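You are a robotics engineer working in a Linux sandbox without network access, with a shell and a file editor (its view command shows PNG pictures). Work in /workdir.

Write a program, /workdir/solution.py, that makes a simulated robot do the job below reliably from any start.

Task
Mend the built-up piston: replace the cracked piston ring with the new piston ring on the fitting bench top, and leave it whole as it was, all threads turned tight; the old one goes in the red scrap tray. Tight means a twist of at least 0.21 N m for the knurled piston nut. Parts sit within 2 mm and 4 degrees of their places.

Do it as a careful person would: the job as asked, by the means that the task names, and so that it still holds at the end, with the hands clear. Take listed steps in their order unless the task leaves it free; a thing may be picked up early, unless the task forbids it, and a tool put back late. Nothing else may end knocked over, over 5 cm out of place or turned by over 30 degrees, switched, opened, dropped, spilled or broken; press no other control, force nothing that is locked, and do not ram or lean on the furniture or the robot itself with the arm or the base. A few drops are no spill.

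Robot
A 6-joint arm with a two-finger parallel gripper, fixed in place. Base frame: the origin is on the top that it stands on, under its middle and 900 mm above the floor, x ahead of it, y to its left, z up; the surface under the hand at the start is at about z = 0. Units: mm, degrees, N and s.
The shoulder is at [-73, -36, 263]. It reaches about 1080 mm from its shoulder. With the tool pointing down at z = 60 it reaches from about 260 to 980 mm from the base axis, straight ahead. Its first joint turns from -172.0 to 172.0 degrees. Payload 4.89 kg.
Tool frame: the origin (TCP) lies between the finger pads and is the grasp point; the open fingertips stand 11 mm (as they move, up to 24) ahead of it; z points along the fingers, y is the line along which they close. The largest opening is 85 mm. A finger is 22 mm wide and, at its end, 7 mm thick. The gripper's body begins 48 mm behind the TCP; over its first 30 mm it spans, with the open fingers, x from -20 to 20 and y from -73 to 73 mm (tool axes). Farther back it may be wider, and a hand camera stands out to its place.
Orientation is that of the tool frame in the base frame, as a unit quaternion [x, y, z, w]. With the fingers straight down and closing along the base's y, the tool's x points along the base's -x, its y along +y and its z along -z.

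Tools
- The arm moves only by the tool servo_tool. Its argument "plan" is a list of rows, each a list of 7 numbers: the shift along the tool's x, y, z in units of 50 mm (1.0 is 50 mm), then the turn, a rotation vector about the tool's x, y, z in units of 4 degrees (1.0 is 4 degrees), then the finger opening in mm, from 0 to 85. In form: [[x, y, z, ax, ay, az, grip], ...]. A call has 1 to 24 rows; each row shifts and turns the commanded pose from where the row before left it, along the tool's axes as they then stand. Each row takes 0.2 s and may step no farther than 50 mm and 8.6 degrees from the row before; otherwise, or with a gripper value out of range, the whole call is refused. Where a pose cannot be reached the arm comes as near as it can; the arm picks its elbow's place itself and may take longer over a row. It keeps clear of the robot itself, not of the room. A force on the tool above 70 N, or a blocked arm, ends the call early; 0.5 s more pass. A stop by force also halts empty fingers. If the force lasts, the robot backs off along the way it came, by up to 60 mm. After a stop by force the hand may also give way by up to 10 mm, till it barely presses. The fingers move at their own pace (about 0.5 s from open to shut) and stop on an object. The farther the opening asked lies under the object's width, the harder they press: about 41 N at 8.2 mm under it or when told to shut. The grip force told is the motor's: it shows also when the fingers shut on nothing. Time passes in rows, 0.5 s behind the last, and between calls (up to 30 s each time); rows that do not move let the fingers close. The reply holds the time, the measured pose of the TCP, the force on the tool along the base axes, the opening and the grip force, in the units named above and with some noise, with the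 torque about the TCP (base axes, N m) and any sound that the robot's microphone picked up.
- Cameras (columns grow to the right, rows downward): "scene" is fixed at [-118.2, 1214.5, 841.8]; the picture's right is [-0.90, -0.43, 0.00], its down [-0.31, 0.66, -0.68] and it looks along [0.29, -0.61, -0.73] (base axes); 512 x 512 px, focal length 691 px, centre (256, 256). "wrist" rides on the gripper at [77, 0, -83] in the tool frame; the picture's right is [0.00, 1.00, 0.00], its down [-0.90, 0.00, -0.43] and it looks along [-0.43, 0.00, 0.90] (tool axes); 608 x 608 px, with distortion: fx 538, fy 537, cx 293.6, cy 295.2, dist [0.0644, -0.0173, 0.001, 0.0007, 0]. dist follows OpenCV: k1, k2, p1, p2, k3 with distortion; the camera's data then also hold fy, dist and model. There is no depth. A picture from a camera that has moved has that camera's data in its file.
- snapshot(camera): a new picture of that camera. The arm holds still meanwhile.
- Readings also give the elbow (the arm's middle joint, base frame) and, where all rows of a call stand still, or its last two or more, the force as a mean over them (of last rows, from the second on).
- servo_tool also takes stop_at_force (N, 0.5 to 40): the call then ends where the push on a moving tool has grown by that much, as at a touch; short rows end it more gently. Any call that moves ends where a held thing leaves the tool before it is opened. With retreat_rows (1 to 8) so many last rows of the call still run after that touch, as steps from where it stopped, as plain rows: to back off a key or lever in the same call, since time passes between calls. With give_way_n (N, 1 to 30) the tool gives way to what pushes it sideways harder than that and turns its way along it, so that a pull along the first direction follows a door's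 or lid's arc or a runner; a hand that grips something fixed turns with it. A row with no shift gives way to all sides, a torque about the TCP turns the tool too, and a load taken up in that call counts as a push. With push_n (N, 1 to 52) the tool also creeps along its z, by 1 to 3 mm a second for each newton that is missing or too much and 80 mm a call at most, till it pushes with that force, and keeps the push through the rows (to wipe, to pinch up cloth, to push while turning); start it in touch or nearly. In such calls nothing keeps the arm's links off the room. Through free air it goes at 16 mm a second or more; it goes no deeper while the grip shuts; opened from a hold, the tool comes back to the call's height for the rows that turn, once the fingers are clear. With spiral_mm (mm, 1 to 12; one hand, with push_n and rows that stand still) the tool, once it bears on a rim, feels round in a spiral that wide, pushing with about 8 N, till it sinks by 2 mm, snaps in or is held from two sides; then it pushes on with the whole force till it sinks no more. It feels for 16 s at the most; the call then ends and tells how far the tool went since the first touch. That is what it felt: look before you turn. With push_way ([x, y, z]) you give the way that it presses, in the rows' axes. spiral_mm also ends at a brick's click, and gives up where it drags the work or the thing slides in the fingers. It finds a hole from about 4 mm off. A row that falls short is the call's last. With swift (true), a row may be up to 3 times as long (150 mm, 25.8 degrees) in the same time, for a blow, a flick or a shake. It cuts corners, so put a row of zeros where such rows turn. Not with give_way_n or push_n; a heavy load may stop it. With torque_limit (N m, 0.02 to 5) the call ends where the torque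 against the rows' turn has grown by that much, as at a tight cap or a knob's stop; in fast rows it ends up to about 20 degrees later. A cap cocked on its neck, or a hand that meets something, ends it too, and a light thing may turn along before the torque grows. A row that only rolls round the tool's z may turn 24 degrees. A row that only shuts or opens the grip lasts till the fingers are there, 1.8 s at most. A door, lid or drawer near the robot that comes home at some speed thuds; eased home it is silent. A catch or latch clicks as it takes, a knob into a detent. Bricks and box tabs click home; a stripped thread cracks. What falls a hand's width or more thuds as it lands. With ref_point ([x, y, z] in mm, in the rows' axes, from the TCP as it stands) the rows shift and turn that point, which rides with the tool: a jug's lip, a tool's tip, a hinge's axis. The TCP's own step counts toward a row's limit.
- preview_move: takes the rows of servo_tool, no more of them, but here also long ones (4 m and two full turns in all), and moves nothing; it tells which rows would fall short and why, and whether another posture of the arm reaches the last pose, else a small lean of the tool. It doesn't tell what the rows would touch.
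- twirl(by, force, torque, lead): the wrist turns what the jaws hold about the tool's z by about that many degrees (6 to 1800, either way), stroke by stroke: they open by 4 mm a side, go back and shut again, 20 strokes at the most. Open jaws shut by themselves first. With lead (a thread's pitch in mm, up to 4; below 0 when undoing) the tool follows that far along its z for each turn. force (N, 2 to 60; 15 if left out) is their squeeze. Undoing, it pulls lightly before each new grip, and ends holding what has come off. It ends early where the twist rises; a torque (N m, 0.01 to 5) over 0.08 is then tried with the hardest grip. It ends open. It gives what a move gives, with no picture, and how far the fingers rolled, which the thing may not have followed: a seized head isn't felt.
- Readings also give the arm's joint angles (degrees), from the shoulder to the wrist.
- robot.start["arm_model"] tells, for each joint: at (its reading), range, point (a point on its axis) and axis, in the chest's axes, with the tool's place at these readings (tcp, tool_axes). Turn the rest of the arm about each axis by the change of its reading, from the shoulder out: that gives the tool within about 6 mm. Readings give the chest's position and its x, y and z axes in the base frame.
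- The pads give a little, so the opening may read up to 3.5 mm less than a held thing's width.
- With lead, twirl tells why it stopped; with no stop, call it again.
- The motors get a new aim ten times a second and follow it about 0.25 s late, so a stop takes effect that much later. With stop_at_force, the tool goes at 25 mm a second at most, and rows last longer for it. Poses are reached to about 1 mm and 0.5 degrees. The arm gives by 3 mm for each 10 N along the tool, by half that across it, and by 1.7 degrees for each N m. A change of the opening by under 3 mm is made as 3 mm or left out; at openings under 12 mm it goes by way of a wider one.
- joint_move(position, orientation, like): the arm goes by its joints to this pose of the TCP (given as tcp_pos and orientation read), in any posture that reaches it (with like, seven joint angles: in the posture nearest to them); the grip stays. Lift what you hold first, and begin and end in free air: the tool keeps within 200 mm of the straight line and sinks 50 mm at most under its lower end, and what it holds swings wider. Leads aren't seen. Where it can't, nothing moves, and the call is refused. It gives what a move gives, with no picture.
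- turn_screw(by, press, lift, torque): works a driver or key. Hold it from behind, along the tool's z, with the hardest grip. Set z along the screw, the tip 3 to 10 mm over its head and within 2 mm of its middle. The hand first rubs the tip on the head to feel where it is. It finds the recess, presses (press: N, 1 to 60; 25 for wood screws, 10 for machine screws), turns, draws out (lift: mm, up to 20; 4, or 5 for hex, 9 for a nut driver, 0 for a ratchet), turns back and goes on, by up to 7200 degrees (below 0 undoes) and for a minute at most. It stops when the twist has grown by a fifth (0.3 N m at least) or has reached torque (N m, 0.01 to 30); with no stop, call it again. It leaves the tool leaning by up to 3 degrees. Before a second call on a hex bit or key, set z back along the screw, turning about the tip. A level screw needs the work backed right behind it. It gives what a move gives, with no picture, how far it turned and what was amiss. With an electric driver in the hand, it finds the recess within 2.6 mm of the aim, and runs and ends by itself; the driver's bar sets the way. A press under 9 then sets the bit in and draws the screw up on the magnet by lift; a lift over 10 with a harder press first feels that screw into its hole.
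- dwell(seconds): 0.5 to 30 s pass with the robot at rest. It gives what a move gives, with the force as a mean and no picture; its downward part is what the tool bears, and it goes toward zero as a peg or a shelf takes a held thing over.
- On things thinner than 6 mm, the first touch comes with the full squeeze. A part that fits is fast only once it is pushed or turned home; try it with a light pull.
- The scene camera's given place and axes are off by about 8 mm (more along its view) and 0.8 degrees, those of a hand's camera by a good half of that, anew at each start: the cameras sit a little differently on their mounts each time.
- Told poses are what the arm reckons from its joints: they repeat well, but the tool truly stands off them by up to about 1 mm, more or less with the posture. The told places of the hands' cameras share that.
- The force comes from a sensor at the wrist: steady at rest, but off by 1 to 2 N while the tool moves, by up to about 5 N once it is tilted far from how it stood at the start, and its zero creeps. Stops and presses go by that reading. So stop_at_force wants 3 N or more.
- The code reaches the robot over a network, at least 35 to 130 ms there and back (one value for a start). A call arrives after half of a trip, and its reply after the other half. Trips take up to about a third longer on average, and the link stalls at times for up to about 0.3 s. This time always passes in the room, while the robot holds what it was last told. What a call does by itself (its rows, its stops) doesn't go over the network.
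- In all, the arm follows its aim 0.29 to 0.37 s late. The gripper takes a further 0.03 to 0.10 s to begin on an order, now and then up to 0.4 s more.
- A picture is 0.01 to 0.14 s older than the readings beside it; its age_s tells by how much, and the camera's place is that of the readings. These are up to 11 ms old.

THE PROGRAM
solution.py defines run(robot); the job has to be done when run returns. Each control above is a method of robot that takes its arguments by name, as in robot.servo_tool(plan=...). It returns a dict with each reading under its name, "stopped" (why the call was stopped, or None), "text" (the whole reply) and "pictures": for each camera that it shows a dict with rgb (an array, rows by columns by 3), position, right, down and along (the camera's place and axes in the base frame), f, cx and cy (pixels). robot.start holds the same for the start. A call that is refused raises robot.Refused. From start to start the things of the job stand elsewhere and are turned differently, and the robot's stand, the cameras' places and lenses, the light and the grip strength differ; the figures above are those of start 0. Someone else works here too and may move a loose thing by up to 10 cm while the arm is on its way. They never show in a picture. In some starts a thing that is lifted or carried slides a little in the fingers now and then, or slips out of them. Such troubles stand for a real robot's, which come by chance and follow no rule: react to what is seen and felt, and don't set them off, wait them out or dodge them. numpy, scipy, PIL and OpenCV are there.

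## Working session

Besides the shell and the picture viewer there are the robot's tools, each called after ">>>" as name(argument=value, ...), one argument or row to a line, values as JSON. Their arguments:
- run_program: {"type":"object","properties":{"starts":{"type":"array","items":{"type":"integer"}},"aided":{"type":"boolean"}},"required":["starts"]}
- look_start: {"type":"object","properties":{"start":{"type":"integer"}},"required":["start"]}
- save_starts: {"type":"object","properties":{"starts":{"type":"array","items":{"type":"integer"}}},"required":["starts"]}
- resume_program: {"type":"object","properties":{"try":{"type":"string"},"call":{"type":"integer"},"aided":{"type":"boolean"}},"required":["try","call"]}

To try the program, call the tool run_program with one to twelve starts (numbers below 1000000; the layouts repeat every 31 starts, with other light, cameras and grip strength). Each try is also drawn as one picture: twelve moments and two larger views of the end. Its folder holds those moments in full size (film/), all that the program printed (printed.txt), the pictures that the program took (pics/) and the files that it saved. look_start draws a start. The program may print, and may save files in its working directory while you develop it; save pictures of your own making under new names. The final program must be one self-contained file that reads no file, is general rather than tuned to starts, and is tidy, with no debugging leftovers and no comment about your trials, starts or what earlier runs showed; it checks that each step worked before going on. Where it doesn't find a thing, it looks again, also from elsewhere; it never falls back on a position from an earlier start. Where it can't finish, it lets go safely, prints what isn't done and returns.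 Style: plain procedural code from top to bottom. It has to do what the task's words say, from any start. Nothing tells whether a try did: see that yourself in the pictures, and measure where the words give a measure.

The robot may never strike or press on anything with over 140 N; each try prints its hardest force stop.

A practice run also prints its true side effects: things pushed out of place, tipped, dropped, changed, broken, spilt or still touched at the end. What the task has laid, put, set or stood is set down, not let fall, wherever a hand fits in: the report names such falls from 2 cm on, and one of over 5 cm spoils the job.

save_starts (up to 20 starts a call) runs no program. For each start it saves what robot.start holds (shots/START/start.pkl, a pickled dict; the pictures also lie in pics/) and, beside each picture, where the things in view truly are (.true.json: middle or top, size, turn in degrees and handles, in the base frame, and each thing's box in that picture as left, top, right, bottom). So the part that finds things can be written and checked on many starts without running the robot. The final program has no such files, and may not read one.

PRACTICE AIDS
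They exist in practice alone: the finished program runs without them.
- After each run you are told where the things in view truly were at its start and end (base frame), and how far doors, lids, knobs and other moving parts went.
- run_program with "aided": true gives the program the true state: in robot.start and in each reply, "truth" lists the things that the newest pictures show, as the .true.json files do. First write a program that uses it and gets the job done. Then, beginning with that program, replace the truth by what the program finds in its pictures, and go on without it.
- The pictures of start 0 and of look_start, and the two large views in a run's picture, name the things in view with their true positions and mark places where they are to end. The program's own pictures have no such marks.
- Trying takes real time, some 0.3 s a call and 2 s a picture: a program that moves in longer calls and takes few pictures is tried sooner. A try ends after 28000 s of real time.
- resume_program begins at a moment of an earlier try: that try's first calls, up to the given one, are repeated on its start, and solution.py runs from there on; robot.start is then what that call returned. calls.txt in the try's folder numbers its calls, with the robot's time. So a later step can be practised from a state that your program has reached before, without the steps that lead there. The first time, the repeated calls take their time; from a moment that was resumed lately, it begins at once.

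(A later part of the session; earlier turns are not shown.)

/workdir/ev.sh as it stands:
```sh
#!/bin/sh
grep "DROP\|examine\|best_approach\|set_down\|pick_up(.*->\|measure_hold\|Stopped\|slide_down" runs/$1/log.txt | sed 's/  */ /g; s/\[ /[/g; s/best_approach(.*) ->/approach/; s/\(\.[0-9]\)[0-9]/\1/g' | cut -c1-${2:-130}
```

```bash
cd /workdir && for s in 15 18; do echo "== $s"; grep -B14 "^Stopped" runs/016_start$s/log.txt | sed 's/  */ /g' | cut -c1-250; done; for s in 0 8 9 2; do echo "== $s"; ./ev.sh 016_start$s 110 | grep "DROP\|(nut\|(follower\|113.2) ->" | grep -v "False) -> (\[" | grep -v "None" | cut -c1-100 | head -32; done
```

```text
== 15
 set_down([443.05 171.03 0. ]) -> None #67
 free_spot(follower) -> [407.05 303.03 0. ] #67
 search_pose() -> (0.71, [408.41 303.18 159.51], [-0.7 -0.37 0.61]) #68
 measure_hold() -> ({}, True) hold ([-1.33 -0.5 19.08], 52.02) #68
 best_approach() -> (48.35, 52.02) #68
 . servo_tool {'stop_at_force': 4} t 768.1 [415.8, 313.0, 20.8] part [406.72 302.01 8.04] F [1.3, 3.1, 1.1] Tz 0.15 w 59.6 42.0 j7 -10.5 STOP6 changed by as much as was asked; the co 
 set_down([407.05 303.03 0. ]) -> None #68
 free_spot(follower) -> [545.05 129.03 0. ] #68
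 search_pose() -> (0.72, [546.37 127.91 159.88], [-0.79 -0.02 0.62]) #69
 measure_hold() -> ({}, True) hold ([-1.53 -0.36 19.08], 52.54) #69
 best_approach() -> (-128.47, 52.54) #69
 . servo_tool {'stop_at_force': 4} t 785.8 [536.0, 117.5, 21.8] part [544.51 128.86 8.95] F [-2.6, -4.6, -0.4] Tz 0.09 w 59.6 41.6 j7 107.9 STOP6 changed by as much as was asked; the co 
 set_down([545.05 129.03 0. ]) -> None #69
 free_spot(follower) -> [599.05 399.03 0. ] #69
Stopped: row 1 steps farther than a row can; nothing moved. Not done: fit the follower; fit and tighten the nut.
== 18
 search_pose() -> (0.22, [ 518.73 -144.34 93.59], [0. 0. 1.]) #28
 search_pose() -> (0.42, [ 518.16 -145.46 83.43], [-0.67 0.12 0.73]) #28
 search_pose() -> (0.48, [ 515.74 -141.79 93.53], [ 0.01 -0.06 -1. ]) #28
 examine(follower [ 532.44 -160.19 132.9 ] True) -> ([ 515.74 -141.79 93.53], [ 0.01 -0.06 -1. ]) #28
 > pick_up(follower [ 515.74 -141.79 93.53] [ 0.01 -0.06 -1. ]) t=375 call=79
 best_approach() -> (-33.46, -38) #28
 pick_up(follower [ 515.74 -141.79 93.53] [ 0.01 -0.06 -1. ]) -> True w 59.3 f 46 #28
 > put_on_bench() t=404 call=85
 free_spot(follower) -> [ 429.52 -247.29 0. ] #28
 search_pose() -> (0.53, [ 427.63 -246.96 157.2 ], [-0.4 0.49 -0.78]) #29
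 measure_hold() -> ({}, True) hold ([ 1.81 -1.22 14.1 ], 140.69) #29
 best_approach() -> (-179.20, 56.00) #29
 set_down([ 429.52 -247.29 0. ]) -> None #29
 free_spot(follower) -> [465.52 -19.29 0. ] #29
Stopped: row 1 steps farther than a row can; nothing moved. Not done: take off the follower; take off the sound ring; take off the spacer; put the cracked ring in the tray; fit the new ring; fit the spacer; fit the sound ring; fit the follower; fit a
== 0
 pick_up(nut [144.3 670.5 104.7] [0. 0. 1.]) -> True w 28.2 f 41 #15
DROP nut put_on_bench r 26 [([-42, -20, 12], 28)]
 examine(nut [101.3 651.6 0. ] True) -> ([105.4 650.8 7.1], [-0.4 -0.0 0.9]) #23
 pick_up(nut [105.4 650.8 7.1] [-0.4 -0.0 0.9]) -> True w 27.2 f 41 #23
 examine(nut [144.3 532.7 0. ] True) -> ([143.7 532.8 -0. ], [0. 0. 1.]) #27
 pick_up(follower [144.4 670.6 93.8] [0. 0. 1.]) -> True w 59.5 f 41 #28
DROP follower put_on_bench r 11 [([-83, 38, 12], 180)]
 examine(follower [60.5 710.8 0. ] True) -> ([61.3 708.2 17.3], [-0.0 -0. -1. ]) #36
 pick_up(follower [61.3 708.2 17.3] [-0.0 -0. -1. ]) -> True w 59.5 f 41 #36
 pick_up(follower [259.1 597.4 29.3 ] [-0.1 -0.9 -0.0]) -> True w 58.9 f 41 #37
 examine(follower [259.7 592.6 0. ] True) -> ([259.1 593.5 -0. ], [0. 0. 1.]) #41
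 examine(follower [258.8 593.1 9.8 ] True) -> ([259.6 593.2 -0. ], [0. 0. 1.]) #79
 pick_up(follower [259.6 593.2 -0. ] [0. 0. 1.]) -> True w 59.2 f 41 #79
DROP follower put_on_piston r 23 [([-120, 131, 5], 180)]
 examine(follower [23.8 801.5 0. ] True) -> ([24.5 801.0 9.9], [-0.0 0.0 -1. ]) #87
 pick_up(follower [24.5 801.0 9.9] [-0.0 0.0 -1. ]) -> True w 59.2 f 41 #87
 pick_up(follower [20.5 739.7 28.0] [0.8 -0.5 0. ]) -> True w 59.2 f 41 #89
 examine(follower [23.9 734.8 0. ] True) -> ([23.5 734.9 -0. ], [0. 0. 1.]) #93
 pick_up(follower [23.5 734.9 -0. ] [0. 0. 1.]) -> True w 58.9 f 41 #93
 pick_up(nut [143.8 532.8 -0. ] [0. 0. 1.]) -> True w 26.9 f 40 #96
DROP nut put_on_piston r 12 [([-17, 101, 13], 90)]
 examine(nut [126.8 764.9 0. ] True) -> ([132.2 775.1 14.1], [-0.8 -0.5 0.0]) #107
 pick_up(nut [132.2 775.1 14.1] [-0.8 -0.5 0.0]) -> True w 28.2 f 41 #107
 examine(nut [19.9 739.3 0. ] True) -> ([14.3 742.5 -0. ], [0. 0. 1.]) #112
 pick_up(nut [14.3 742.5 -0. ] [0. 0. 1.]) -> True w 27.5 f 41 #112
 slide_down([144.8 670.8] 71.4 119.0 113.2) -> 113.0 #113
== 8
 pick_up(nut [94.2 670.3 104.5 ] [0. -0. 1.]) -> True w 28.0 f 44 #15
DROP nut put_on_bench r 27 [([-3, 91, 13], 90)]
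 examine(nut [91.6 765.0 -0. ] True) -> ([96.5 765.6 13.8], [-0.7 -0.6 0.0]) #26
 pick_up(nut [96.5 765.6 13.8] [-0.7 -0.6 0.0]) -> True w 28.0 f 43 #26
 examine(nut [197.2 758.2 0. ] True) -> ([192.3 762.6 -0. ], [0. 0. 1.]) #30
 pick_up(follower [94.3 670.2 94.0] [0. 0. 1.]) -> True w 59.1 f 44 #31
DROP follower put_on_bench r 15 [([-3, -114, 7], 172)]
 examine(follower [91.1 556.4 0. ] True) -> ([90.7 556.3 12.4 ], [0.1 0. -0.9]) #42
 pick_up(follower [90.7 556.3 12.4 ] [0.1 0. -0.9]) -> True w 59.6 f 44 #42
 pick_up(follower [-42.5 706.9 30.9] [0.9 -0.2 0.0]) -> True w 59.6 f 44 #43
 examine(follower [-37.3 704.4 0. ] True) -> ([-38.2 702.0 0. ], [0. 0. 1.]) #47
 pick_up(follower [-38.4 701.8 -0. ] [0. 0. 1.]) -> True w 59.9 f 44 #71
DROP follower put_on_piston r 16 [([73, -43, 5], 0)]
 examine(follower [167.7 627.5 -0. ] True) -> ([167.9 627.5 0. ], [0. 0. 1.]) #79
 pick_up(follower [167.9 627.5 0. ] [0. 0. 1.]) -> True w 58.8 f 44 #79
 pick_up(nut [192.5 762.5 -0. ] [0. 0. 1.]) -> True w 27.7 f 44 #82
DROP nut put_on_piston r 12 [([16, -24, 117], 62)]
 examine(nut [203.7 493.2 -0. ] True) -> ([203.6 493.1 -0. ], [0. 0. 1.]) #90
 pick_up(nut [203.6 493.1 -0. ] [0. 0. 1.]) -> True w 27.7 f 44 #90
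 slide_down([94.3 670.3 ] 75.6 119.0 113.2) -> 113.4 #91
== 9
 pick_up(nut [144.6 567.4 104.5] [0. 0. 1.]) -> True w 27.6 f 38 #15
DROP nut put_on_bench r 23 [([-13, -22, 109], 8)]
 examine(nut [133.1 547.6 128.1 ] True) -> ([132.8 544.6 102.2], [-0.0 -0.1 0.9]) #19
 pick_up(nut [132.8 544.6 102.2] [-0.0 -0.1 0.9]) -> True w 26.4 f 38 #19
 examine(nut [12.4 597.8 0. ] True) -> ([12.3 597.7 -0. ], [0. 0. 1.]) #23
 pick_up(follower [144.5 567.8 94.1 ] [0. 0. 1.]) -> True w 60.0 f 37 #24
DROP follower put_on_bench r 12 [([-89, 48, 5], 180)]
 examine(follower [56.4 614.4 0. ] True) -> ([56.9 613.6 10.6], [0. -0.0 -1. ]) #32
 pick_up(follower [56.9 613.6 10.6] [0. -0.0 -1. ]) -> True w 60.0 f 38 #32
 pick_up(follower [149.8 428.7 32.5 ] [-0.9 0.1 -0.0]) -> True w 59.2 f 38 #33
 examine(follower [30.7 491.0 0. ] True) -> ([30.0 489.4 -0. ], [0. 0. 1.]) #38
 pick_up(follower [30.1 489.4 -0. ] [0. 0. 1.]) -> True w 59.5 f 38 #59
DROP follower put_on_piston r 14 [([-102, -69, 5], 180)]
 examine(follower [43.1 496.7 0. ] True) -> ([43.4 496.5 10.4], [-0.0 0.0 -1. ]) #70
 pick_up(follower [43.4 496.5 10.4] [-0.0 0.0 -1. ]) -> True w 59.2 f 38 #70
 pick_up(follower [253.3 489.1 30.8] [-0.2 -0.9 0.0]) -> True w 59.5 f 38 #72
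 examine(follower [252.2 483.7 0. ] True) -> ([251.4 483.3 -0. ], [0. 0. 1.]) #76
 pick_up(follower [251.4 483.3 -0. ] [0. 0. 1.]) -> True w 59.5 f 38 #76
 pick_up(nut [12.3 597.9 -0. ] [0. 0. 1.]) -> True w 26.8 f 38 #79
DROP nut put_on_piston r 20 [([21, 15, 109], 8)]
 examine(nut [161.8 578.0 127.1 ] True) -> ([166.4 580.8 102.5], [0.1 0.0 0.9]) #83
 pick_up(nut [166.4 580.8 102.5] [0.1 0.0 0.9]) -> True w 27.6 f 38 #83
 slide_down([144.5 567.6] 68.1 119.0 113.2) -> 112.8 #84
 examine(nut [144.5 567.7 113.2 ] True) -> ([144.5 568.0 112.5], [-0. -0. 1.]) #87
== 2
 pick_up(nut [669.3 -143.7 104.7] [0. -0. 1.]) -> True w 26.9 f 47 #15
DROP nut put_on_bench r 16 [([118, 50, 7], 180)]
 examine(nut [788.4 -93.4 -0. ] True) -> ([788.3 -93.8 -0. ], [0. 0. 1.]) #23
 pick_up(follower [669.4 -143.5 94.0] [0. -0. 1.]) -> True w 59.9 f 46 #24
DROP follower put_on_bench r 8 [([0, 0, 99], 0)]
 examine(follower [662.0 -144.0 134.1] True) -> ([669.1 -143.4 94.0], [0. -0. 1.]) #28
 pick_up(follower [669.1 -143.4 94.0] [0. -0. 1.]) -> True w 59.9 f 47 #28
 pick_up(follower [723.4 -17.7 -0. ] [0. 0. 1.]) -> True w 59.9 f 47 #51
DROP follower put_on_piston r 15 [([139, 362, 5], 180)]
```

```bash
cd /workdir && cat build.sh && wc -l src/* && cat src/a_vision.py
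```

```text
#!/bin/sh
cd /workdir
if [ "$1" = final ]; then cat src/a_vision.py src/b_motion.py > solution.py
elif [ "$1" = fault ]; then cat src/a_vision.py src/b_motion.py src/c_debug.py src/d_fault.py > solution.py; echo "$2" >> solution.py
else cat src/a_vision.py src/b_motion.py src/c_debug.py > solution.py; fi
python3 -m py_compile solution.py && wc -l solution.py
  362 src/a_vision.py
  794 src/b_motion.py
   73 src/c_debug.py
   33 src/d_fault.py
 1262 total
"""Replace the cracked ring of a built-up piston and build the piston up again.

Lengths are in mm, angles in degrees, and places in the robot's base frame.
The place of a part is the middle of its underside.
"""
import cv2
import numpy as np
from scipy.optimize import least_squares
from scipy.spatial import cKDTree
from scipy.spatial.transform import Rotation

UP = np.array([0.0, 0.0, 1.0])

# An edge is a circle (radius, height, wall, face) between a wall that looks outward (1) or inward (-1) and a face
# that looks up (1) or down (-1). "face" is a circle on the part's top, "seat" the part's height on the piston, and
# "margin" how far the fingertips stay above its underside.
RING = dict(width=60.3, height=7, margin=1.6, colour="grey", face=(28.2, 7),
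            edges=[(30.15, 7, 1, 1), (26.25, 7, -1, 1), (30.25, 0, 1, -1), (26.3, 0, -1, -1)])
PARTS = {
    "nut": dict(width=27.5, height=13, margin=2.5, seat=104, colour="brass", face=(9.7, 13),
                edges=[(13.45, 13, 1, 1), (5.9, 13, 0, 1), (13.75, 0, 1, -1), (5.9, 0, 0, -1)]),
    "follower": dict(width=60, height=10, margin=2.0, seat=94, colour="grey", face=(22, 8),
                     edges=[(29.8, 8, 1, 1), (14.9, 10, 0, 1), (5.6, 10, 0, 1), (29.8, 0, 1, -1), (5.6, 0, 0, -1)]),
    "sound ring": dict(RING, seat=87),
    "spacer": dict(width=59, height=10, margin=2.5, seat=77, colour="bronze", face=(28, 10),
                   edges=[(29.4, 10, 1, 1), (26.4, 10, -1, 1), (29.55, 0, 1, -1), (26.45, 0, -1, -1)]),
    "cracked ring": dict(RING, seat=70, colour="brown"),
    "new ring": dict(RING, seat=70),
}
# Shapes and ranges of tilt for parts that have fallen over; edges with no face stand for the ridges of the knurl.
KNURL = [(13.6, height, 1, 0) for height in (2.5, 6.5, 10.5)]
OVERTURNED = {"nut": [(dict(PARTS["nut"], edges=PARTS["nut"]["edges"] + KNURL), 55, 90)],
              "follower": [(PARTS["follower"], 150, 180)]}
WHOLE_PISTON = dict(colour="grey", face=(22, 102),
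                    edges=[(29.8, 102, 1, 1), (13.55, 117, 1, 1), (5.9, 117, 0, 1), (29.8, 94, 1, -1)])
HUB_TOP, STUD_TOP, THREAD_START, PITCH = 94.0, 119.0, 113.2, 1.5
PISTON_COLUMNS = [(31, 69), (25, HUB_TOP), (5, STUD_TOP)]
TRAY_HALF, TRAY_RIM, TRAY_FLOOR = np.array([65.0, 55.0]), 26.0, 4.0
TIGHT = 0.32

FIRST_JOINT = np.array([60.0, 0.0])
HAND_BOXES = [((-21, -74, -80), (21, 74, -35)), ((-46, -46, -250), (46, 46, -76)), ((0, -45, -150), (105, 45, -62))]
CAMERA_DOWN, CAMERA_UP = -38, 56
TRAVEL, OVERVIEW = 155.0, 290.0

state = {}


# ---------------------------------------------------------------- pictures

def unit(vector):
    return vector / np.maximum(np.linalg.norm(vector, axis=-1, keepdims=True), 1e-9)


def at(xy, z):
    return np.array([xy[0], xy[1], z], float)


def heading(angle):
    return np.stack([np.cos(np.radians(angle)), np.sin(np.radians(angle))], -1)


def soft(value, edge, width):
    return 0.5 + 0.5 * np.tanh((value - edge) / width)


def make_view(picture, on_hand):
    """A picture with its camera's data, and colour channels in which edges are sought."""
    rgb = np.asarray(picture["rgb"], np.float32)
    mix = np.array([[0.33, 0.34, 0.33], [1.5, -1.5, 0.0], [0.0, 1.5, -1.5]], np.float32)
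    channels = cv2.GaussianBlur(20.4 * np.sqrt(rgb + 8) @ mix.T, (0, 0), 0.8)
    return dict(picture, rgb=rgb, on_hand=on_hand, channels=channels, clear=np.ones(rgb.shape[:2], np.float32))


def camera_of(view):
    """Place and axes of a view's camera, with the error of the hand camera's mount taken out."""
    place = np.array(view["position"], float)
    axes = np.array([view["right"], view["down"], view["along"]], float).T
    if not view["on_hand"]:
        return place, axes
    mount = state["mount"]
    return place + axes @ mount[:3], axes @ Rotation.from_rotvec(mount[3:], degrees=True).as_matrix()


def project(view, points):
    place, axes = camera_of(view)
    local = (points - place) @ axes
    depth = np.maximum(local[..., 2], 1.0)
    x, y = np.clip(local[..., 0] / depth, -1.5, 1.5), np.clip(local[..., 1] / depth, -1.5, 1.5)
    k1, k2, p1, p2, k3 = view.get("dist", [0] * 5)
    rr = x * x + y * y
    radial = 1 + rr * (k1 + rr * (k2 + rr * k3))
    u = x * radial + 2 * p1 * x * y + p2 * (rr + 2 * x * x)
    v = y * radial + p1 * (rr + 2 * y * y) + 2 * p2 * x * y
    return np.stack([view["f"] * u + view["cx"], view.get("fy", view["f"]) * v + view["cy"]], -1)


def sample(image, pixels):
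    """The image's values at any array of pixel places; zero outside it."""
    flat = pixels.reshape(-1, 2).astype(np.float32)
    padded = np.concatenate([flat, np.zeros((-len(flat) % 1024, 2), np.float32)]).reshape(-1, 1024, 2)
    values = cv2.remap(image, padded, None, cv2.INTER_LINEAR)
    return values.reshape(-1, *image.shape[2:])[:len(flat)].reshape(pixels.shape[:-1] + image.shape[2:])


def level_grid(centre, z, reach, step):
    offsets = np.arange(-round(reach / step), round(reach / step) + 1) * step
    x, y = np.meshgrid(centre[0] + offsets, centre[1] + offsets)
    return np.stack([x, y, np.full_like(x, z)], -1)


def circle(place, normal, radius, height, count):
    """Points round a part's axis, and the outward direction at each; place and normal may be arrays."""
    place, normal = np.asarray(place, float)[..., None, :], np.asarray(normal, float)[..., None, :]
    second = unit(np.cross(normal, [1.0, 0.0, 0.01]))
    turn = heading(np.arange(count) * 360.0 / count)
    outward = turn[:, :1] * np.cross(second, normal) + turn[:, 1:] * second
    return place + height * normal + radius * outward, outward


def depth_of(shape, normal):
    """How far the lowest point of a shape lies under its middle."""
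    return shape["edges"][0][0] * np.hypot(normal[..., 0], normal[..., 1]) + shape["height"] / 2 * abs(normal[..., 2])


def blank_out(view, points, margin):
    """Mark the outline of these points as hiding what lies behind."""
    hull = cv2.convexHull(project(view, points).reshape(-1, 2).round().astype(np.int32))
    cv2.fillConvexPoly(view["clear"], hull, 0)
    cv2.polylines(view["clear"], [hull], True, 0, 2 * margin + 1)


def tints(rgb):
    """Colours as redness, yellowness and brightness."""
    total = rgb.sum(-1) + 15
    return (rgb[..., 0] - rgb[..., 1]) / total, (rgb[..., 1] - rgb[..., 2]) / total, total


def colour_match(rgb, colour):
    """How well colours fit a name, from 0 to 1."""
    redness, yellowness, total = tints(rgb)
    if colour == "grey":
        return soft(-np.hypot(redness - state["grey"][0], yellowness - state["grey"][1]), -0.06, 0.02)
    if colour == "blue":
        return soft(-(redness + yellowness), 0.04, 0.04)
    if colour == "red":
        return soft(redness - 1.5 * np.maximum(yellowness, 0), 0.07, 0.03) * soft(total, 60, 20)
    if colour == "bronze":
        return soft(redness, 0.085, 0.03) * soft(yellowness, 0.06, 0.03)
    if colour == "brown":
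        return soft(redness, 0.04, 0.03) * soft(-total, -330, 60)
    return np.maximum(soft(yellowness, 0.1, 0.04), soft(total, 680, 30))


# ---------------------------------------------------------------- finding things

def piston_guesses(view):
    """Places on the bench where a view from the side shows the piston on its blue stand, best first."""
    place, _ = camera_of(view)
    grid = level_grid((0, 0), 0, 950, 3.0)
    pixels = project(view, grid + 82 * UP)
    bronze = sample(colour_match(view["rgb"], "bronze"), pixels)
    feet = grid[(bronze > 0.3) & (np.linalg.norm(grid, axis=-1) > 300)]
    if not len(feet):
        return []
    bearing = np.degrees(np.arctan2(place[1] - feet[:, 1], place[0] - feet[:, 0]))[:, None]
    score = np.ones(len(feet))
    for colour, radius, z, spread in (("bronze", 29.5, 82, 55), ("grey", 30, 99, 55), ("grey", 23, 102, 110),
                                      ("brass", 12, 112, 50), ("blue", 22, 22, 40), ("blue", 36, 8, 70)):
        flat = feet[:, None, :2] + radius * heading(bearing + np.linspace(-spread, spread, 7))
        points = np.concatenate([flat, np.full(flat.shape[:2] + (1,), z)], -1)
        score *= 0.03 + sample(colour_match(view["rgb"], colour), project(view, points)).mean(1)
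    guesses = []
    while len(guesses) < 3 and score.max() > 0.01:
        best = feet[score.argmax(), :2]
        guesses.append(best)
        score[np.linalg.norm(feet[:, :2] - best, axis=1) < 100] = 0
    return guesses


def visible(view, points, pixels):
    """Whether points are in the picture, and hidden neither by the hand nor by the piston."""
    clear = sample(view["clear"], pixels) > 0.99
    eye, _ = camera_of(view)
    for radius, top in PISTON_COLUMNS if "axis" in state else []:
        start = points[..., :2] - state["axis"]
        run = (eye[:2] - points[..., :2]) * (np.maximum(top - points[..., 2:], 0) / (eye[2] - points[..., 2:]))
        share = np.clip(-(start * run).sum(-1) / ((run * run).sum(-1) + 1e-9), 0, 1)
        clear &= (np.linalg.norm(start + share[..., None] * run, axis=-1) > radius) | (points[..., 2] > top)
    return clear


def facing(view, points, outward, normal, wall, face):
    """Whether the wall or the face beside points of an edge is turned to the eye."""
    to_eye = unit(camera_of(view)[0] - points)
    return np.maximum(wall * (to_eye * outward).sum(-1), face * (to_eye * normal[..., None, :]).sum(-1)) > 0.12


def edge_evidence(view, shape, places, normals, width=1.0, least_seen=0.75):
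    """For each pose, the share of the shape's outline along which the picture shows an edge."""
    shown, seen, whole = 0, 0, 0
    for radius, height, wall, face in shape["edges"]:
        points, outward = circle(places, normals, radius, height, 36)
        pixels = project(view, points)
        if face:
            along = width * unit(np.roll(pixels, 1, -2) - np.roll(pixels, -1, -2))
        else:
            along = width * unit(project(view, points + 0.5 * normals[..., None, :]) - pixels)
        across = along[..., ::-1] * [1, -1]
        rise, drift = (((sample(view["channels"], pixels + way) - sample(view["channels"], pixels - way)) ** 2).sum(-1)
                       for way in (across, along))
        weight = np.sqrt(radius) * facing(view, points, outward, normals, wall, face)
        clear = weight * visible(view, points, pixels)
        shown = shown + (clear * rise / (rise + 12.0 ** 2 * width + 3 * drift)).sum(-1)
        seen, whole = seen + clear.sum(-1), whole + weight.sum(-1)
    return shown / np.maximum(seen, least_seen * whole)


def edge_points(view, shape, place, normal, reach):
    """The strongest edge within `reach` pixels of each point of the shape's outline."""
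    steps = np.arange(-reach, reach + 0.01, 0.2)
    found = []
    for radius, height, wall, face in shape["edges"]:
        points, outward = circle(place, normal, radius, height, 72)
        pixels = project(view, points)
        along = unit(project(view, points + 0.5 * np.cross(normal, outward)) - pixels)
        across = np.stack([along[:, 1], -along[:, 0]], -1)
        line = pixels[:, None] + steps[:, None] * across[:, None]
        change = sample(view["channels"], line + 0.7 * across[:, None]) - sample(view["channels"], line - 0.7 * across[:, None])
        strength = np.linalg.norm(change, axis=-1)
        peak = (strength * np.exp(-0.25 * (steps / reach) ** 2)).argmax(1)
        weights = np.maximum(strength - 0.8 * strength[np.arange(72), peak, None], 0) * (abs(steps - steps[peak, None]) < 1.1)
        shift = (weights * steps).sum(1) / (weights.sum(1) + 1e-9)
        shown = visible(view, points, pixels) & facing(view, points, outward, normal, wall, face)
        trust = abs(face) * shown * (abs(steps[peak]) < reach - 0.1) * np.minimum(strength.max(1) / 15.0, 1.0)
        found.append((pixels + shift[:, None] * across, across * trust[:, None]))
    return found


def edge_misfit(view, shape, place, normal, found):
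    return np.concatenate([((project(view, circle(place, normal, radius, height, 72)[0]) - pixels) * across).sum(1)
                           for (radius, height, _, _), (pixels, across) in zip(shape["edges"], found)])


def fit_pose(views, shape, place, normal, leeway, reaches=(3.0, 2.0, 1.6)):
    """Fit the shape's outline to the views; leeway is how far x, y, z and the lean may be expected to be off."""
    scale = np.array([*leeway[:3], np.radians(leeway[3]), np.radians(leeway[3])])
    sideways = circle(np.zeros(3), normal, 1, 0, 4)[1][:2]

    def pose(change):
        return place + change[:3] * scale[:3], unit(normal + (change[3:] * scale[3:]) @ sideways)

    change = np.zeros(5)
    for reach in reaches:
        found = [edge_points(view, shape, *pose(change), reach) for view in views]
        change = least_squares(lambda c: np.concatenate([robust(edge_misfit(view, shape, *pose(c), edges))
                                                         for view, edges in zip(views, found)] + [c]), change).x
    return pose(change)


def robust(misfit):
    return np.sign(misfit) * 0.6 * np.sqrt(np.log1p((misfit / 0.6) ** 2))


def face_match(view, shape, places, normals):
    """For each pose, how well the top face has the shape's colour."""
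    points, _ = circle(places, normals, *shape["face"], 24)
    pixels = project(view, points)
    clear = visible(view, points, pixels)
    return (clear * colour_match(sample(view["rgb"], pixels), shape["colour"])).sum(-1) / np.maximum(clear.sum(-1), 8)


def likeness(views, shape, places, normals, width=1.0, least_seen=0.75):
    return np.mean([edge_evidence(view, shape, places, normals, width, least_seen)
                    * (0.5 + 0.5 * face_match(view, shape, places, normals)) for view in views], 0)


def search_pose(views, shape, places, normals, spans, least_seen=0.75):
    """The likeliest pose near one guess or many, as (likeness, place, normal).

    The rows of spans are the changes of place and normal by which a guess may be off.
    """
    random = np.random.default_rng(0)
    poses = np.hstack([places, normals])
    if poses.ndim == 1:
        poses = poses + (random.uniform(-1, 1, (2500, len(spans))) * random.uniform(0.2, 1.2, (2500, 1))) @ spans
    for width, scatter in ((3.5, 0.2), (2.5, 0.15), (2.0, 0.08), (1.5, 0.04), (1.0, 0.02), (1.0, 0.0)):
        best = poses[np.argsort(-likeness(views, shape, poses[:, :3], unit(poses[:, 3:]), width, least_seen))[:40]]
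        poses = np.concatenate([best, np.repeat(best, 20, 0) + random.normal(0, scatter, (800, len(spans))) @ spans])
    leeway = 2, 2, 2, 4 if spans[:, 3:].any() else 0.01
    place, normal = fit_pose(views, shape, best[0, :3], unit(best[0, 3:]), leeway, (2.0, 1.6))
    return float(likeness(views, shape, place, normal, 1.0, least_seen)), place, normal


def find_level(view, shape, centre, z, reach):
    """Things of this shape that lie level at height z near the centre, as (evidence, place), best first."""
    eye, _ = camera_of(view)
    top = shape["edges"][0][1]
    step = max(np.linalg.norm(at(centre, z + top) - eye) / view["f"], 0.45)
    grid = level_grid(centre, z + top, reach + 34, step)
    votes = np.zeros(grid.shape[:2], np.float32)
    for radius, height, _, _ in (edge for edge in shape["edges"] if edge[3] > 0):
        pixels = project(view, grid + (height - top) * UP)
        image, clear = sample(view["channels"], pixels), cv2.erode(sample(view["clear"], pixels), np.ones((5, 5))) > 0.99
        dx, dy = cv2.Sobel(image, -1, 1, 0) / 4, cv2.Sobel(image, -1, 0, 1) / 4
        xx, xy, yy = (dx * dx).sum(-1) * clear, (dx * dy).sum(-1) * clear, (dy * dy).sum(-1) * clear
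        for c, s in heading(np.arange(20) * 9.0).astype(np.float32):
            radial = np.maximum(c * c * xx + 2 * c * s * xy + s * s * yy, 0)
            vote = np.sqrt(radius) * radial / (radial + 14.0 ** 2 + 3 * np.maximum(xx + yy - radial, 0))
            shift = round(s * radius / step), round(c * radius / step)
            votes += np.roll(vote, shift, (0, 1)) + np.roll(vote, (-shift[0], -shift[1]), (0, 1))
    votes[np.linalg.norm(grid[..., :2] - centre[:2], axis=-1) > reach] = 0
    things = []
    for _ in range(7):
        if votes.max() <= 0:
            break
        peak = grid.reshape(-1, 3)[votes.argmax()]
        votes[np.linalg.norm(grid - peak, axis=-1) < 9] = 0
        place, _ = fit_pose([view], shape, at(peak, z), UP, (3, 3, 0.01, 0.01), (2.0, 1.6))
        things.append((float(likeness([view], shape, place, UP)), place))
    return sorted(things, key=lambda thing: -thing[0])


def yellowest(view, centre, floor, reach):
    """The place near the centre, on a floor of this height, that looks most like brass."""
    grid = level_grid(centre, floor + 12, reach, 2.0)
    pixels = project(view, grid)
    yellowness = tints(sample(view["rgb"], pixels))[1] * visible(view, grid, pixels)
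    return at(grid.reshape(-1, 3)[cv2.blur(yellowness, (9, 9), borderType=cv2.BORDER_CONSTANT).argmax()], floor)


def find_tray(view, centre, reach):
    """The red tray near the centre, as (fit, middle, direction of its long side)."""
    step = 2.0
    grid = level_grid(centre, 0.75 * TRAY_RIM, reach + 100, step)
    pixels = project(view, grid)
    clear = sample(view["clear"], pixels) > 0.99
    red = (clear * (2 * sample(colour_match(view["rgb"], "red"), pixels) - 1)).astype(np.float32)
    offsets = level_grid((0, 0), 0, 100, step)[..., :2]
    best = (0.0, centre, 0.0)
    for angle in np.arange(0, 180, 3.0):
        beyond = (np.abs(offsets @ heading(np.array([angle, angle + 90])).T) - TRAY_HALF).max(-1)
        pattern = np.where(beyond < 0, 1.0, -1.0 * (beyond < 14)).astype(np.float32)
        fit = cv2.matchTemplate(red, pattern / np.abs(pattern).sum(), cv2.TM_CCORR)
        row, column = np.unravel_index(fit.argmax(), fit.shape)
        if fit.max() > best[0]:
            best = (fit.max(), grid[row + len(offsets) // 2, column + len(offsets) // 2, :2], angle)
    return best


def bench_cover(view, grid):
    """Which points of a grid on the bench the view shows, and which of them show bare wood."""
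    pixels = project(view, grid)
    redness, yellowness, total = tints(sample(cv2.GaussianBlur(view["rgb"], (0, 0), 1.5), pixels))
    seen = visible(view, grid, pixels)
    likely = seen & (yellowness > 0.02) & (np.linalg.norm(grid - grid.mean((0, 1)), axis=-1) < 160)
    if not likely.any():
        return seen, likely
    wood = (yellowness > 0.4 * np.median(yellowness[likely])) & (total > 0.45 * np.median(total[likely])) & (redness < 0.13)
    size = round(18 / np.linalg.norm(grid[0, 1] - grid[0, 0])) | 1
    other = cv2.morphologyEx((~wood | ~seen).astype(np.uint8), cv2.MORPH_OPEN, cv2.getStructuringElement(cv2.MORPH_ELLIPSE, (size, size)))
    return seen, seen & (other == 0)
```

```bash
cd /workdir && sed -n 1,420p src/b_motion.py
```

```text
# ---------------------------------------------------------------- moving the hand

class Slipped(Exception):
    """The held part has left the fingers."""


class Stuck(Exception):
    """The job cannot go on."""


def finger_reach(opening):
    """How far the fingertips stand ahead of the TCP."""
    return np.sqrt(57.5 ** 2 - (opening / 2 - 5.5) ** 2) - 32.8


def tilt_of(normal):
    return np.degrees(np.arccos(np.clip(normal[2], -1, 1)))


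def hand_axes(yaw, normal=UP):
    """Tool axes with the fingers pointing against the normal and the camera looking towards yaw."""
    side = unit(np.cross(normal, at(heading(yaw), 0)))
    return np.stack([np.cross(normal, side), side, -normal], -1)


def leaning(yaw, lean):
    """The normal of a hand that leans about the line along which it closes; a lean above zero lifts the camera."""
    upward, forward = heading(lean)
    return at(forward * heading(yaw), upward)


def rest_yaw(place):
    """The yaw at which the wrist is in the middle of its range."""
    x, y = place[:2] - FIRST_JOINT
    return np.degrees(np.arctan2(y, x) - np.arcsin(min(133 / np.hypot(x, y), 1)))


def reach_left(place, normal):
    """How much farther the arm could stretch, or its wrist sink, with the hand in this pose."""
    wrist = place + 242 * normal
    outward = heading(rest_yaw(wrist))
    tip_out, tip_up = unit(np.array([normal[:2] @ outward, normal[2]]))
    distance, height = (wrist[:2] - FIRST_JOINT) @ outward - 100 * tip_up, wrist[2] + 100 * tip_out
    return min(817 - np.hypot(distance, height - 263), height - 135)


def tool_pose():
    reading = state["reading"]
    return np.array(reading["tcp_pos"], float), Rotation.from_quat(reading["orientation"]).as_matrix()


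def measured_pose():
    """The hand's pose in one array: place, yaw and normal."""
    place, axes = tool_pose()
    joints = state["reading"]["joint angles"]
    rough = joints[0] - joints[-1]
    yaw = rough + (np.degrees(np.arctan2(-axes[0, 1], axes[1, 1])) - rough + 180) % 360 - 180
    return np.array([*place, yaw, *-axes[:, 2]])


def take_reading(reply, aim=None):
    """Keep a reply, follow the pose that the arm is aiming at, and notice the loss of a held part."""
    state["reading"] = reply
    pose = measured_pose()
    if aim is None or reply["stopped"] or np.linalg.norm(pose[:3] - aim[:3]) > 2.5:
        aim = pose
    state["aim"] = aim + 0.3 * (pose - aim)
    name = state["held"]
    if name and ("left the tool" in (reply["stopped"] or "") or not grips(name)):
        state["where"][name], state["held"] = held_pose()[0], None
        raise Slipped(name)
    return reply["stopped"]


def grips(name):
    reading = state["reading"]
    return abs(reading["gripper_width"] - PARTS[name]["width"]) < 3.5 and reading["gripper_force"] > 5


def held_pose():
    """Place and normal of the held part; its hold is its offset from the TCP, and the lean that makes it level."""
    place, axes = tool_pose()
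    offset, lean = state["hold"]
    return place + axes @ offset, axes[:, [2, 0]] @ (heading(lean) * [-1, 1])


def sag():
    """How much lower the held part hangs for sitting askew in the fingers."""
    return PARTS[state["held"]]["width"] / 2 * abs(heading(state["hold"][1])[1]) if state["held"] else 0


def move(robot, place, yaw, normal=UP, pace=35.0, turn=8.0, **options):
    """Go straight to a pose, by `pace` and `turn` a row; tells whether nothing stopped the hand."""
    goal = np.array([*place, yaw, *normal])
    while True:
        way = goal - state["aim"]
        swing = np.degrees(np.linalg.norm(way[4:]) / np.linalg.norm(goal[4:] - way[4:] / 2))
        count = int(max(np.linalg.norm(way[:3]) / pace, (abs(way[3]) + 1.05 * swing) / turn)) + 1
        poses = state["aim"] + np.arange(min(count, 24) + 1)[:, None] / count * way
        axes = [hand_axes(pose[3], unit(pose[4:])) for pose in poses]
        plan = [[*(before.T @ way[:3] / count / 50).tolist(),
                 *(Rotation.from_matrix(before.T @ after).as_rotvec(degrees=True) / 4).tolist(), state["opening"]]
                for before, after in zip(axes, axes[1:])]
        if take_reading(robot.servo_tool(plan=plan, **options), poses[-1]):
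            return False
        if count <= 24:
            return True
        if np.linalg.norm(state["aim"][:3] - poses[-1][:3]) > 20:
            return False


def set_fingers(robot, opening):
    state["opening"] = float(np.clip(opening, 0, 85))
    take_reading(robot.servo_tool(plan=[[0, 0, 0, 0, 0, 0, state["opening"]]] * 2), state["aim"])


def rise(robot, z=TRAVEL):
    """Draw the hand up to this height, along its fingers unless they lean far."""
    aim, z = state["aim"], z + sag()
    if aim[2] < z - 5:
        normal = unit(aim[4:])
        way = normal if tilt_of(normal) < 42 else UP
        move(robot, aim[:3] + (z - aim[2]) / way[2] * way, aim[3], normal, pace=20)


def go_over(robot, xy, z=TRAVEL, yaw=None, wary=False):
    """Travel above the work to a place, leaning outward as far as the reach needs, and warily far from the piston."""
    rise(robot, min(z, TRAVEL))
    wary = wary or ("axis" in state and np.linalg.norm(xy[:2] - state["axis"]) > 270)
    options = dict(stop_at_force=7) if wary else {}
    place, outward = at(xy, z + sag()), at(heading(rest_yaw(xy)), 0)
    normal = next((normal for normal in unit(UP - np.arange(0, 0.8, 0.02)[:, None] * outward)
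                   if reach_left(place, normal) > 25), None)
    if normal is None:
        return False
    return move(robot, place, rest_yaw(xy) if yaw is None else yaw, normal, **options)


def look(robot):
    """A view from the hand's camera, with the fingers masked out."""
    view = make_view(robot.snapshot(camera="wrist")["pictures"]["wrist"], True)
    place, axes = tool_pose()
    half = state["reading"]["gripper_width"] / 2
    tip = finger_reach(2 * half)
    outline = [(11, half + 0.5, tip), (11, half + 7, tip), (11, half + 0.5, -30), (13, half + 22, tip - 22),
               (19, half + 50, -30)]
    for side in (-1, 1):
        corners = np.array([(end * x, side * y, z) for x, y, z in outline for end in (-1, 1)])
        blank_out(view, place + corners @ axes.T, 2)
    return view


def past_held_part(view):
    """The view with the held part masked out too."""
    view = dict(view, clear=view["clear"].copy())
    if state["held"]:
        part = PARTS[state["held"]]
        blank_out(view, np.concatenate([circle(*held_pose(), part["width"] / 2, height, 24)[0]
                                        for height in (0, part["height"])]), 8)
    return view


# ---------------------------------------------------------------- the survey

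def calibrate(views, axis):
    """Fit the mount of the hand's camera, and the piston's axis, to views of the whole piston."""
    leeway = np.array([4, 4, 4, 0.5, 0.5, 0.5])

    def misfit(guess, weigh):
        state["mount"] = guess[:6]
        return np.concatenate([weigh(edge_misfit(view, WHOLE_PISTON, at(guess[6:], 0), UP, view["edges"]))
                               for view in views] + [1.5 * guess[:6] / leeway])

    guess = np.concatenate([state["mount"], axis])
    for weigh, reach in ((np.asarray, 2.5), (robust, 2.0), (robust, 1.6)):
        guess = least_squares(misfit, guess, args=(weigh,)).x
        state["mount"] = guess[:6]
        for view in views:
            place, _ = fit_pose([view], WHOLE_PISTON, at(guess[6:], 0), UP, (2, 2, 2, 0.01), (reach + 1.5, reach))
            view["edges"] = edge_points(view, WHOLE_PISTON, place, UP, reach)
    return guess[6:]


def sight_piston(robot, guess, reach):
    """A view from the hand, and the whole piston's place in it, or None."""
    view = look(robot)
    for score, place in find_level(view, WHOLE_PISTON, guess, 0, reach)[:2]:
        score, place, _ = search_pose([view], WHOLE_PISTON, place, UP, np.diag([3, 3, 6, 0, 0, 0])[:3])
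        if score > 0.45:
            view["edges"] = edge_points(view, WHOLE_PISTON, place, UP, 2.5)
            return view, place[:2]
    return view, None


def find_piston(robot):
    """Bring the hand over the piston and return the piston's rough place."""
    start = state["aim"]
    scene = robot.start["pictures"]["scene"]
    for bearing in (0, -20, 20, -40, 40):
        lookout = FIRST_JOINT + 580 * heading(rest_yaw(start) + 13 + bearing)
        for guess in piston_guesses(make_view(scene, False)) + [lookout]:
            if go_over(robot, guess, OVERVIEW, state["aim"][3], wary=guess is lookout):
                go_over(robot, guess, OVERVIEW, wary=guess is lookout)
            _, place = sight_piston(robot, guess, 160)
            if place is not None:
                return place
        scene = robot.snapshot(camera="scene")["pictures"]["scene"]
    raise Stuck("the piston was not found")


def survey(robot):
    """Measure the piston from all round, map the bench, and make out the new ring and the tray."""
    axis = find_piston(robot)
    rest, views, overviews = rest_yaw(axis), [], []
    for aside, z, roll in ((0, OVERVIEW, 0), (0, OVERVIEW, -120), (0, 190, -120), (0, 190, 120), (0, OVERVIEW, 120),
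                           (60, 190, 0), (-60, 190, 0), (0, TRAVEL, 0), (0, 135, 0)):
        go_over(robot, axis + aside * heading(rest + 90), z, rest + roll)
        view, place = sight_piston(robot, axis, 16)
        if z == OVERVIEW:
            overviews.append(view)
        if place is not None:
            views.append(view)
            axis = calibrate(views, place if len(views) == 1 else axis)
    if len(views) < 6:
        raise Stuck("the piston could not be measured")
    state["axis"] = axis
    steel = circle(at(axis, 0), UP, *WHOLE_PISTON["face"], 24)[0]
    state["grey"] = tints(np.median([sample(view["rgb"], project(view, steel)) for view in views], (0, 1)))[:2]
    state["where"] = {name: at(axis, part["seat"]) for name, part in PARTS.items() if name != "new ring"}

    trays = [find_tray(view, axis, 340) for view in overviews]
    _, middle, angle = max(trays, key=lambda tray: tray[0])
    state["tray"] = middle, angle
    grid = level_grid(axis, 0, 400, 4.0)
    bare = np.any([bench_cover(view, grid)[1] for view in overviews], 0)
    state["clutter"] = grid[~bare & (beyond_tray(grid) > 20)][:, :2]
    rings = [ring for view in overviews for ring in find_level(view, RING, axis, 0, 300)]
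    state["where"]["new ring"] = max(rings, key=lambda ring: ring[0])[1]
    locate(robot, "new ring")
    locate_tray(robot)


def beyond_tray(places):
    """How far places lie outside the tray's rim; below zero they are inside it."""
    middle, angle = state["tray"]
    return (np.abs((places[..., :2] - middle) @ heading(np.array([angle, angle + 90])).T) - TRAY_HALF).max(-1)


def lookouts(robot, place):
    """Yield views from above, each with the middle of what it shows: of this place, then of all round the piston."""
    rest = rest_yaw(state["axis"])
    if go_over(robot, place[:2] - 50 * heading(rest_yaw(place)), 260):
        yield past_held_part(look(robot)), place[:2]
    for roll in (0, -80, -155, 80, 155):
        go_over(robot, state["axis"], OVERVIEW, rest + roll)
        yield past_held_part(look(robot)), state["axis"] + 170 * heading(rest + roll)


def locate_tray(robot):
    def confirm(guess):
        for _ in range(3):
            if not go_over(robot, guess, 185):
                return False
            fit, middle, angle = find_tray(past_held_part(look(robot)), guess, 130)
            if fit > 0.5 and np.linalg.norm(middle - guess) < 30:
                state["tray"] = middle, angle
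                return True
            if fit < 0.2:
                return False
            guess = middle
        return False

    if confirm(state["tray"][0]):
        return
    for view, centre in lookouts(robot, state["tray"][0]):
        fit, middle, _ = find_tray(view, centre, 220)
        if fit > 0.3 and confirm(middle):
            return
    raise Stuck("the scrap tray was not found")


# ---------------------------------------------------------------- finding a part

def on_piston(place):
    return np.linalg.norm(place[:2] - state["axis"]) < 32 and place[2] > 60


def is_another(name, place):
    return any(np.linalg.norm(place - other) < 9 for key, other in state["where"].items()
               if key != name and not on_piston(other))


def level_on_piston(view, name):
    """The part's likeliest pose round the hub or stud, as (likeness, place, normal)."""
    part = PARTS[name]
    lift = 5.0 if name == "nut" else 0.5
    return search_pose([view], part, at(state["axis"], part["seat"] + lift - 0.5), UP,
                       np.diag([0.8, 0.8, lift, 0, 0, 0])[:3], 0.5)


def level_on_bench(view, name, guess):
    """The part's likeliest pose flat on the bench or in the tray, as (likeness, place, normal)."""
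    floor = TRAY_FLOOR if beyond_tray(guess) < 0 else 0
    things = [thing for thing in find_level(view, PARTS[name], guess, floor, 25) if not is_another(name, thing[1])]
    return (*things[0], UP) if things else (0.0, guess, UP)


def askew_poses(views, name, guess):
    """Yield the likeliest pose for each way in which a fallen part may hang on the piston or lie near a place."""
    part, high, random, count = PARTS[name], on_piston(guess), np.random.default_rng(0), 8000
    half, floor = part["height"] / 2, part["seat"] - 2 if high else 0
    if name == "nut":
        guess = yellowest(views[0], state["axis"] if high else guess, floor, 32)
    for shape, least_tilt, most_tilt in [(part, 0, 50)] + OVERTURNED.get(name, []):
        downhill, tilt = heading(random.uniform(0, 360, count)), heading(random.uniform(least_tilt, most_tilt, count))
        normals = np.column_stack([downhill * tilt[:, 1:], tilt[:, 0]])
        if high and name != "nut":
            xy = state["axis"] + downhill * random.uniform(0, 22, (count, 1))
            z = half + random.uniform(floor, max(floor + 20, HUB_TOP + 6), count)
        else:
            xy = guess[:2] + random.normal(0, 5, (count, 2))
            z = floor + depth_of(part, normals) + np.maximum(random.uniform(-12, 10, count), 0)
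        pose = search_pose(views, shape, np.column_stack([xy, z]) - half * normals, normals, np.diag([10] * 3 + [0.4] * 3), 0.6)
        if pose[1][2] > floor - 2:
            yield pose


def examine(robot, name, guess, thorough):
    """Look at a place from close by, from three sides if the part may lie askew; its pose if it is there, else None."""
    part, high = PARTS[name], on_piston(guess)
    xy = state["axis"] if high else guess[:2]
    away = np.degrees(np.arctan2(*(state["axis"] - xy)[::-1]))
    near = not high and np.linalg.norm(state["axis"] - xy) < 100
    roll = np.clip((away - rest_yaw(xy) + 180) % 360 - 180, -120, 120) if near else 0
    views = []
    for turn in (0, -50, 50) if thorough else (0,):
        if not go_over(robot, xy, TRAVEL + 15 * high, rest_yaw(xy) + roll + turn):
            return None
        views.append(look(robot))
    score, place, normal = level_on_piston(views[0], name) if high else level_on_bench(views[0], name, guess)
    if thorough:
        score = likeness(views, part, place, normal, least_seen=0.5)
        for pose in askew_poses(views, name, guess):
            if pose[0] > score + 0.06:
                score, place, normal = pose
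    return (place, normal) if score > 0.48 and not is_another(name, place) else None


def guesses_for(robot, name, sure):
    """Yield places where a part may be, each with whether it may lie askew there."""
    last = state["where"][name]
    if on_piston(last) or last[2] < 30:
        yield last, not sure
    tried = []
    for count, (view, centre) in enumerate(lookouts(robot, last)):
        things = find_level(view, PARTS[name], centre, 0, 200)
        if name == "nut":
            things.append((0.4, yellowest(view, centre, 0, 200)))
        if count == 0 and np.linalg.norm(last[:2] - state["axis"]) < 90:
            things.append((0.5, at(state["axis"], HUB_TOP)))
        things = [(score, place) for score, place in things
                  if score > 0.25 and not is_another(name, place) and np.linalg.norm(place[:2] - state["axis"]) < 400]
        for _, place in sorted(things, key=lambda thing: -thing[0])[:3]:
            if all(np.linalg.norm(place - other) > 8 for other in tried):
                tried.append(place)
                yield place, True


def locate(robot, name, sure=True):
    """Find a part, beginning where it was last, and return its place and normal."""
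    for guess, thorough in guesses_for(robot, name, sure):
        pose = examine(robot, name, guess, thorough)
        if pose:
            state["where"][name] = pose[0]
            return pose
    raise Stuck(f"the {name} was not found")


# ---------------------------------------------------------------- handling parts

def obstacles(name):
    """Points on the bench from which the fingers and this part have to keep away."""
    grid = level_grid(state["tray"][0], 0, 90, 3.0)
    points = [state["clutter"], grid[abs(beyond_tray(grid) + 1) < 2][:, :2]]
    points += [circle(place, UP, PARTS[other]["width"] / 2, 0, 36)[0][:, :2]
               for other, place in state["where"].items() if other != name and not on_piston(place)]
    return cKDTree(np.concatenate(points))


def best_approach(name, middle, ways, most_lean):
    """The yaw and lean that leave the most room round a part; ways are yaws, each with the lean that would suit."""
    half, tree = PARTS[name]["width"] / 2, obstacles(name)
    piston = np.concatenate([circle(at(state["axis"], 0), UP, radius, z, 24)[0]
                             for radius, z in ((31, 50), (31, 68), (31, 86), (31, 104), (14, STUD_TOP))])
    nearby = tree.data[tree.query_ball_point(middle[:2], 180)[::3]]
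    things = np.concatenate([piston, np.insert(nearby, 2, TRAY_RIM, 1)])
    tips = np.array([(x, side * (half + 11), 0) for x in (-9, 0, 9) for side in (-1, 1)])
    options = []
    for yaw, suited in ways:
        roll = (yaw - rest_yaw(middle) + 180) % 360 - 180
        for lean in np.unique(np.clip([suited, *range(-40, 60, 4)], CAMERA_DOWN, most_lean)):
            hand = leaning(yaw, lean)
            axes, tcp = hand_axes(yaw, hand), middle + 18 * hand
            local, fingertips = (things - tcp) @ axes, (middle + tips @ axes.T)[:, :2]
            if on_piston(middle):
                body, fingers = 15, np.linalg.norm(fingertips - state["axis"], axis=1).min() - 8
            else:
                body = min(np.linalg.norm(local - np.clip(local, *box), axis=1).min() for box in HAND_BOXES)
                body = min(body, np.linalg.norm(local[:len(piston), :2], axis=1).min() - half + 4)
                fingers = tree.query(fingertips)[0].min()
            room = 100 * min(body, 3) + 6 * min(body, 12) + 0.3 * min(body, 30) + 4 * min(fingers, 9) + 0.6 * min(fingers, 22)
            left_over = lean - suited
            strain = (abs(left_over) + 3 * abs(left_over - np.clip(left_over, CAMERA_DOWN, CAMERA_UP))
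                      + 0.05 * abs(roll) + 20 * max(abs(roll) - 160, 0))
            options.append((room + 3 * min(reach_left(tcp + 30 * UP, hand), 25) - strain, rest_yaw(middle) + roll, lean))
    return max(options)[1:]
```

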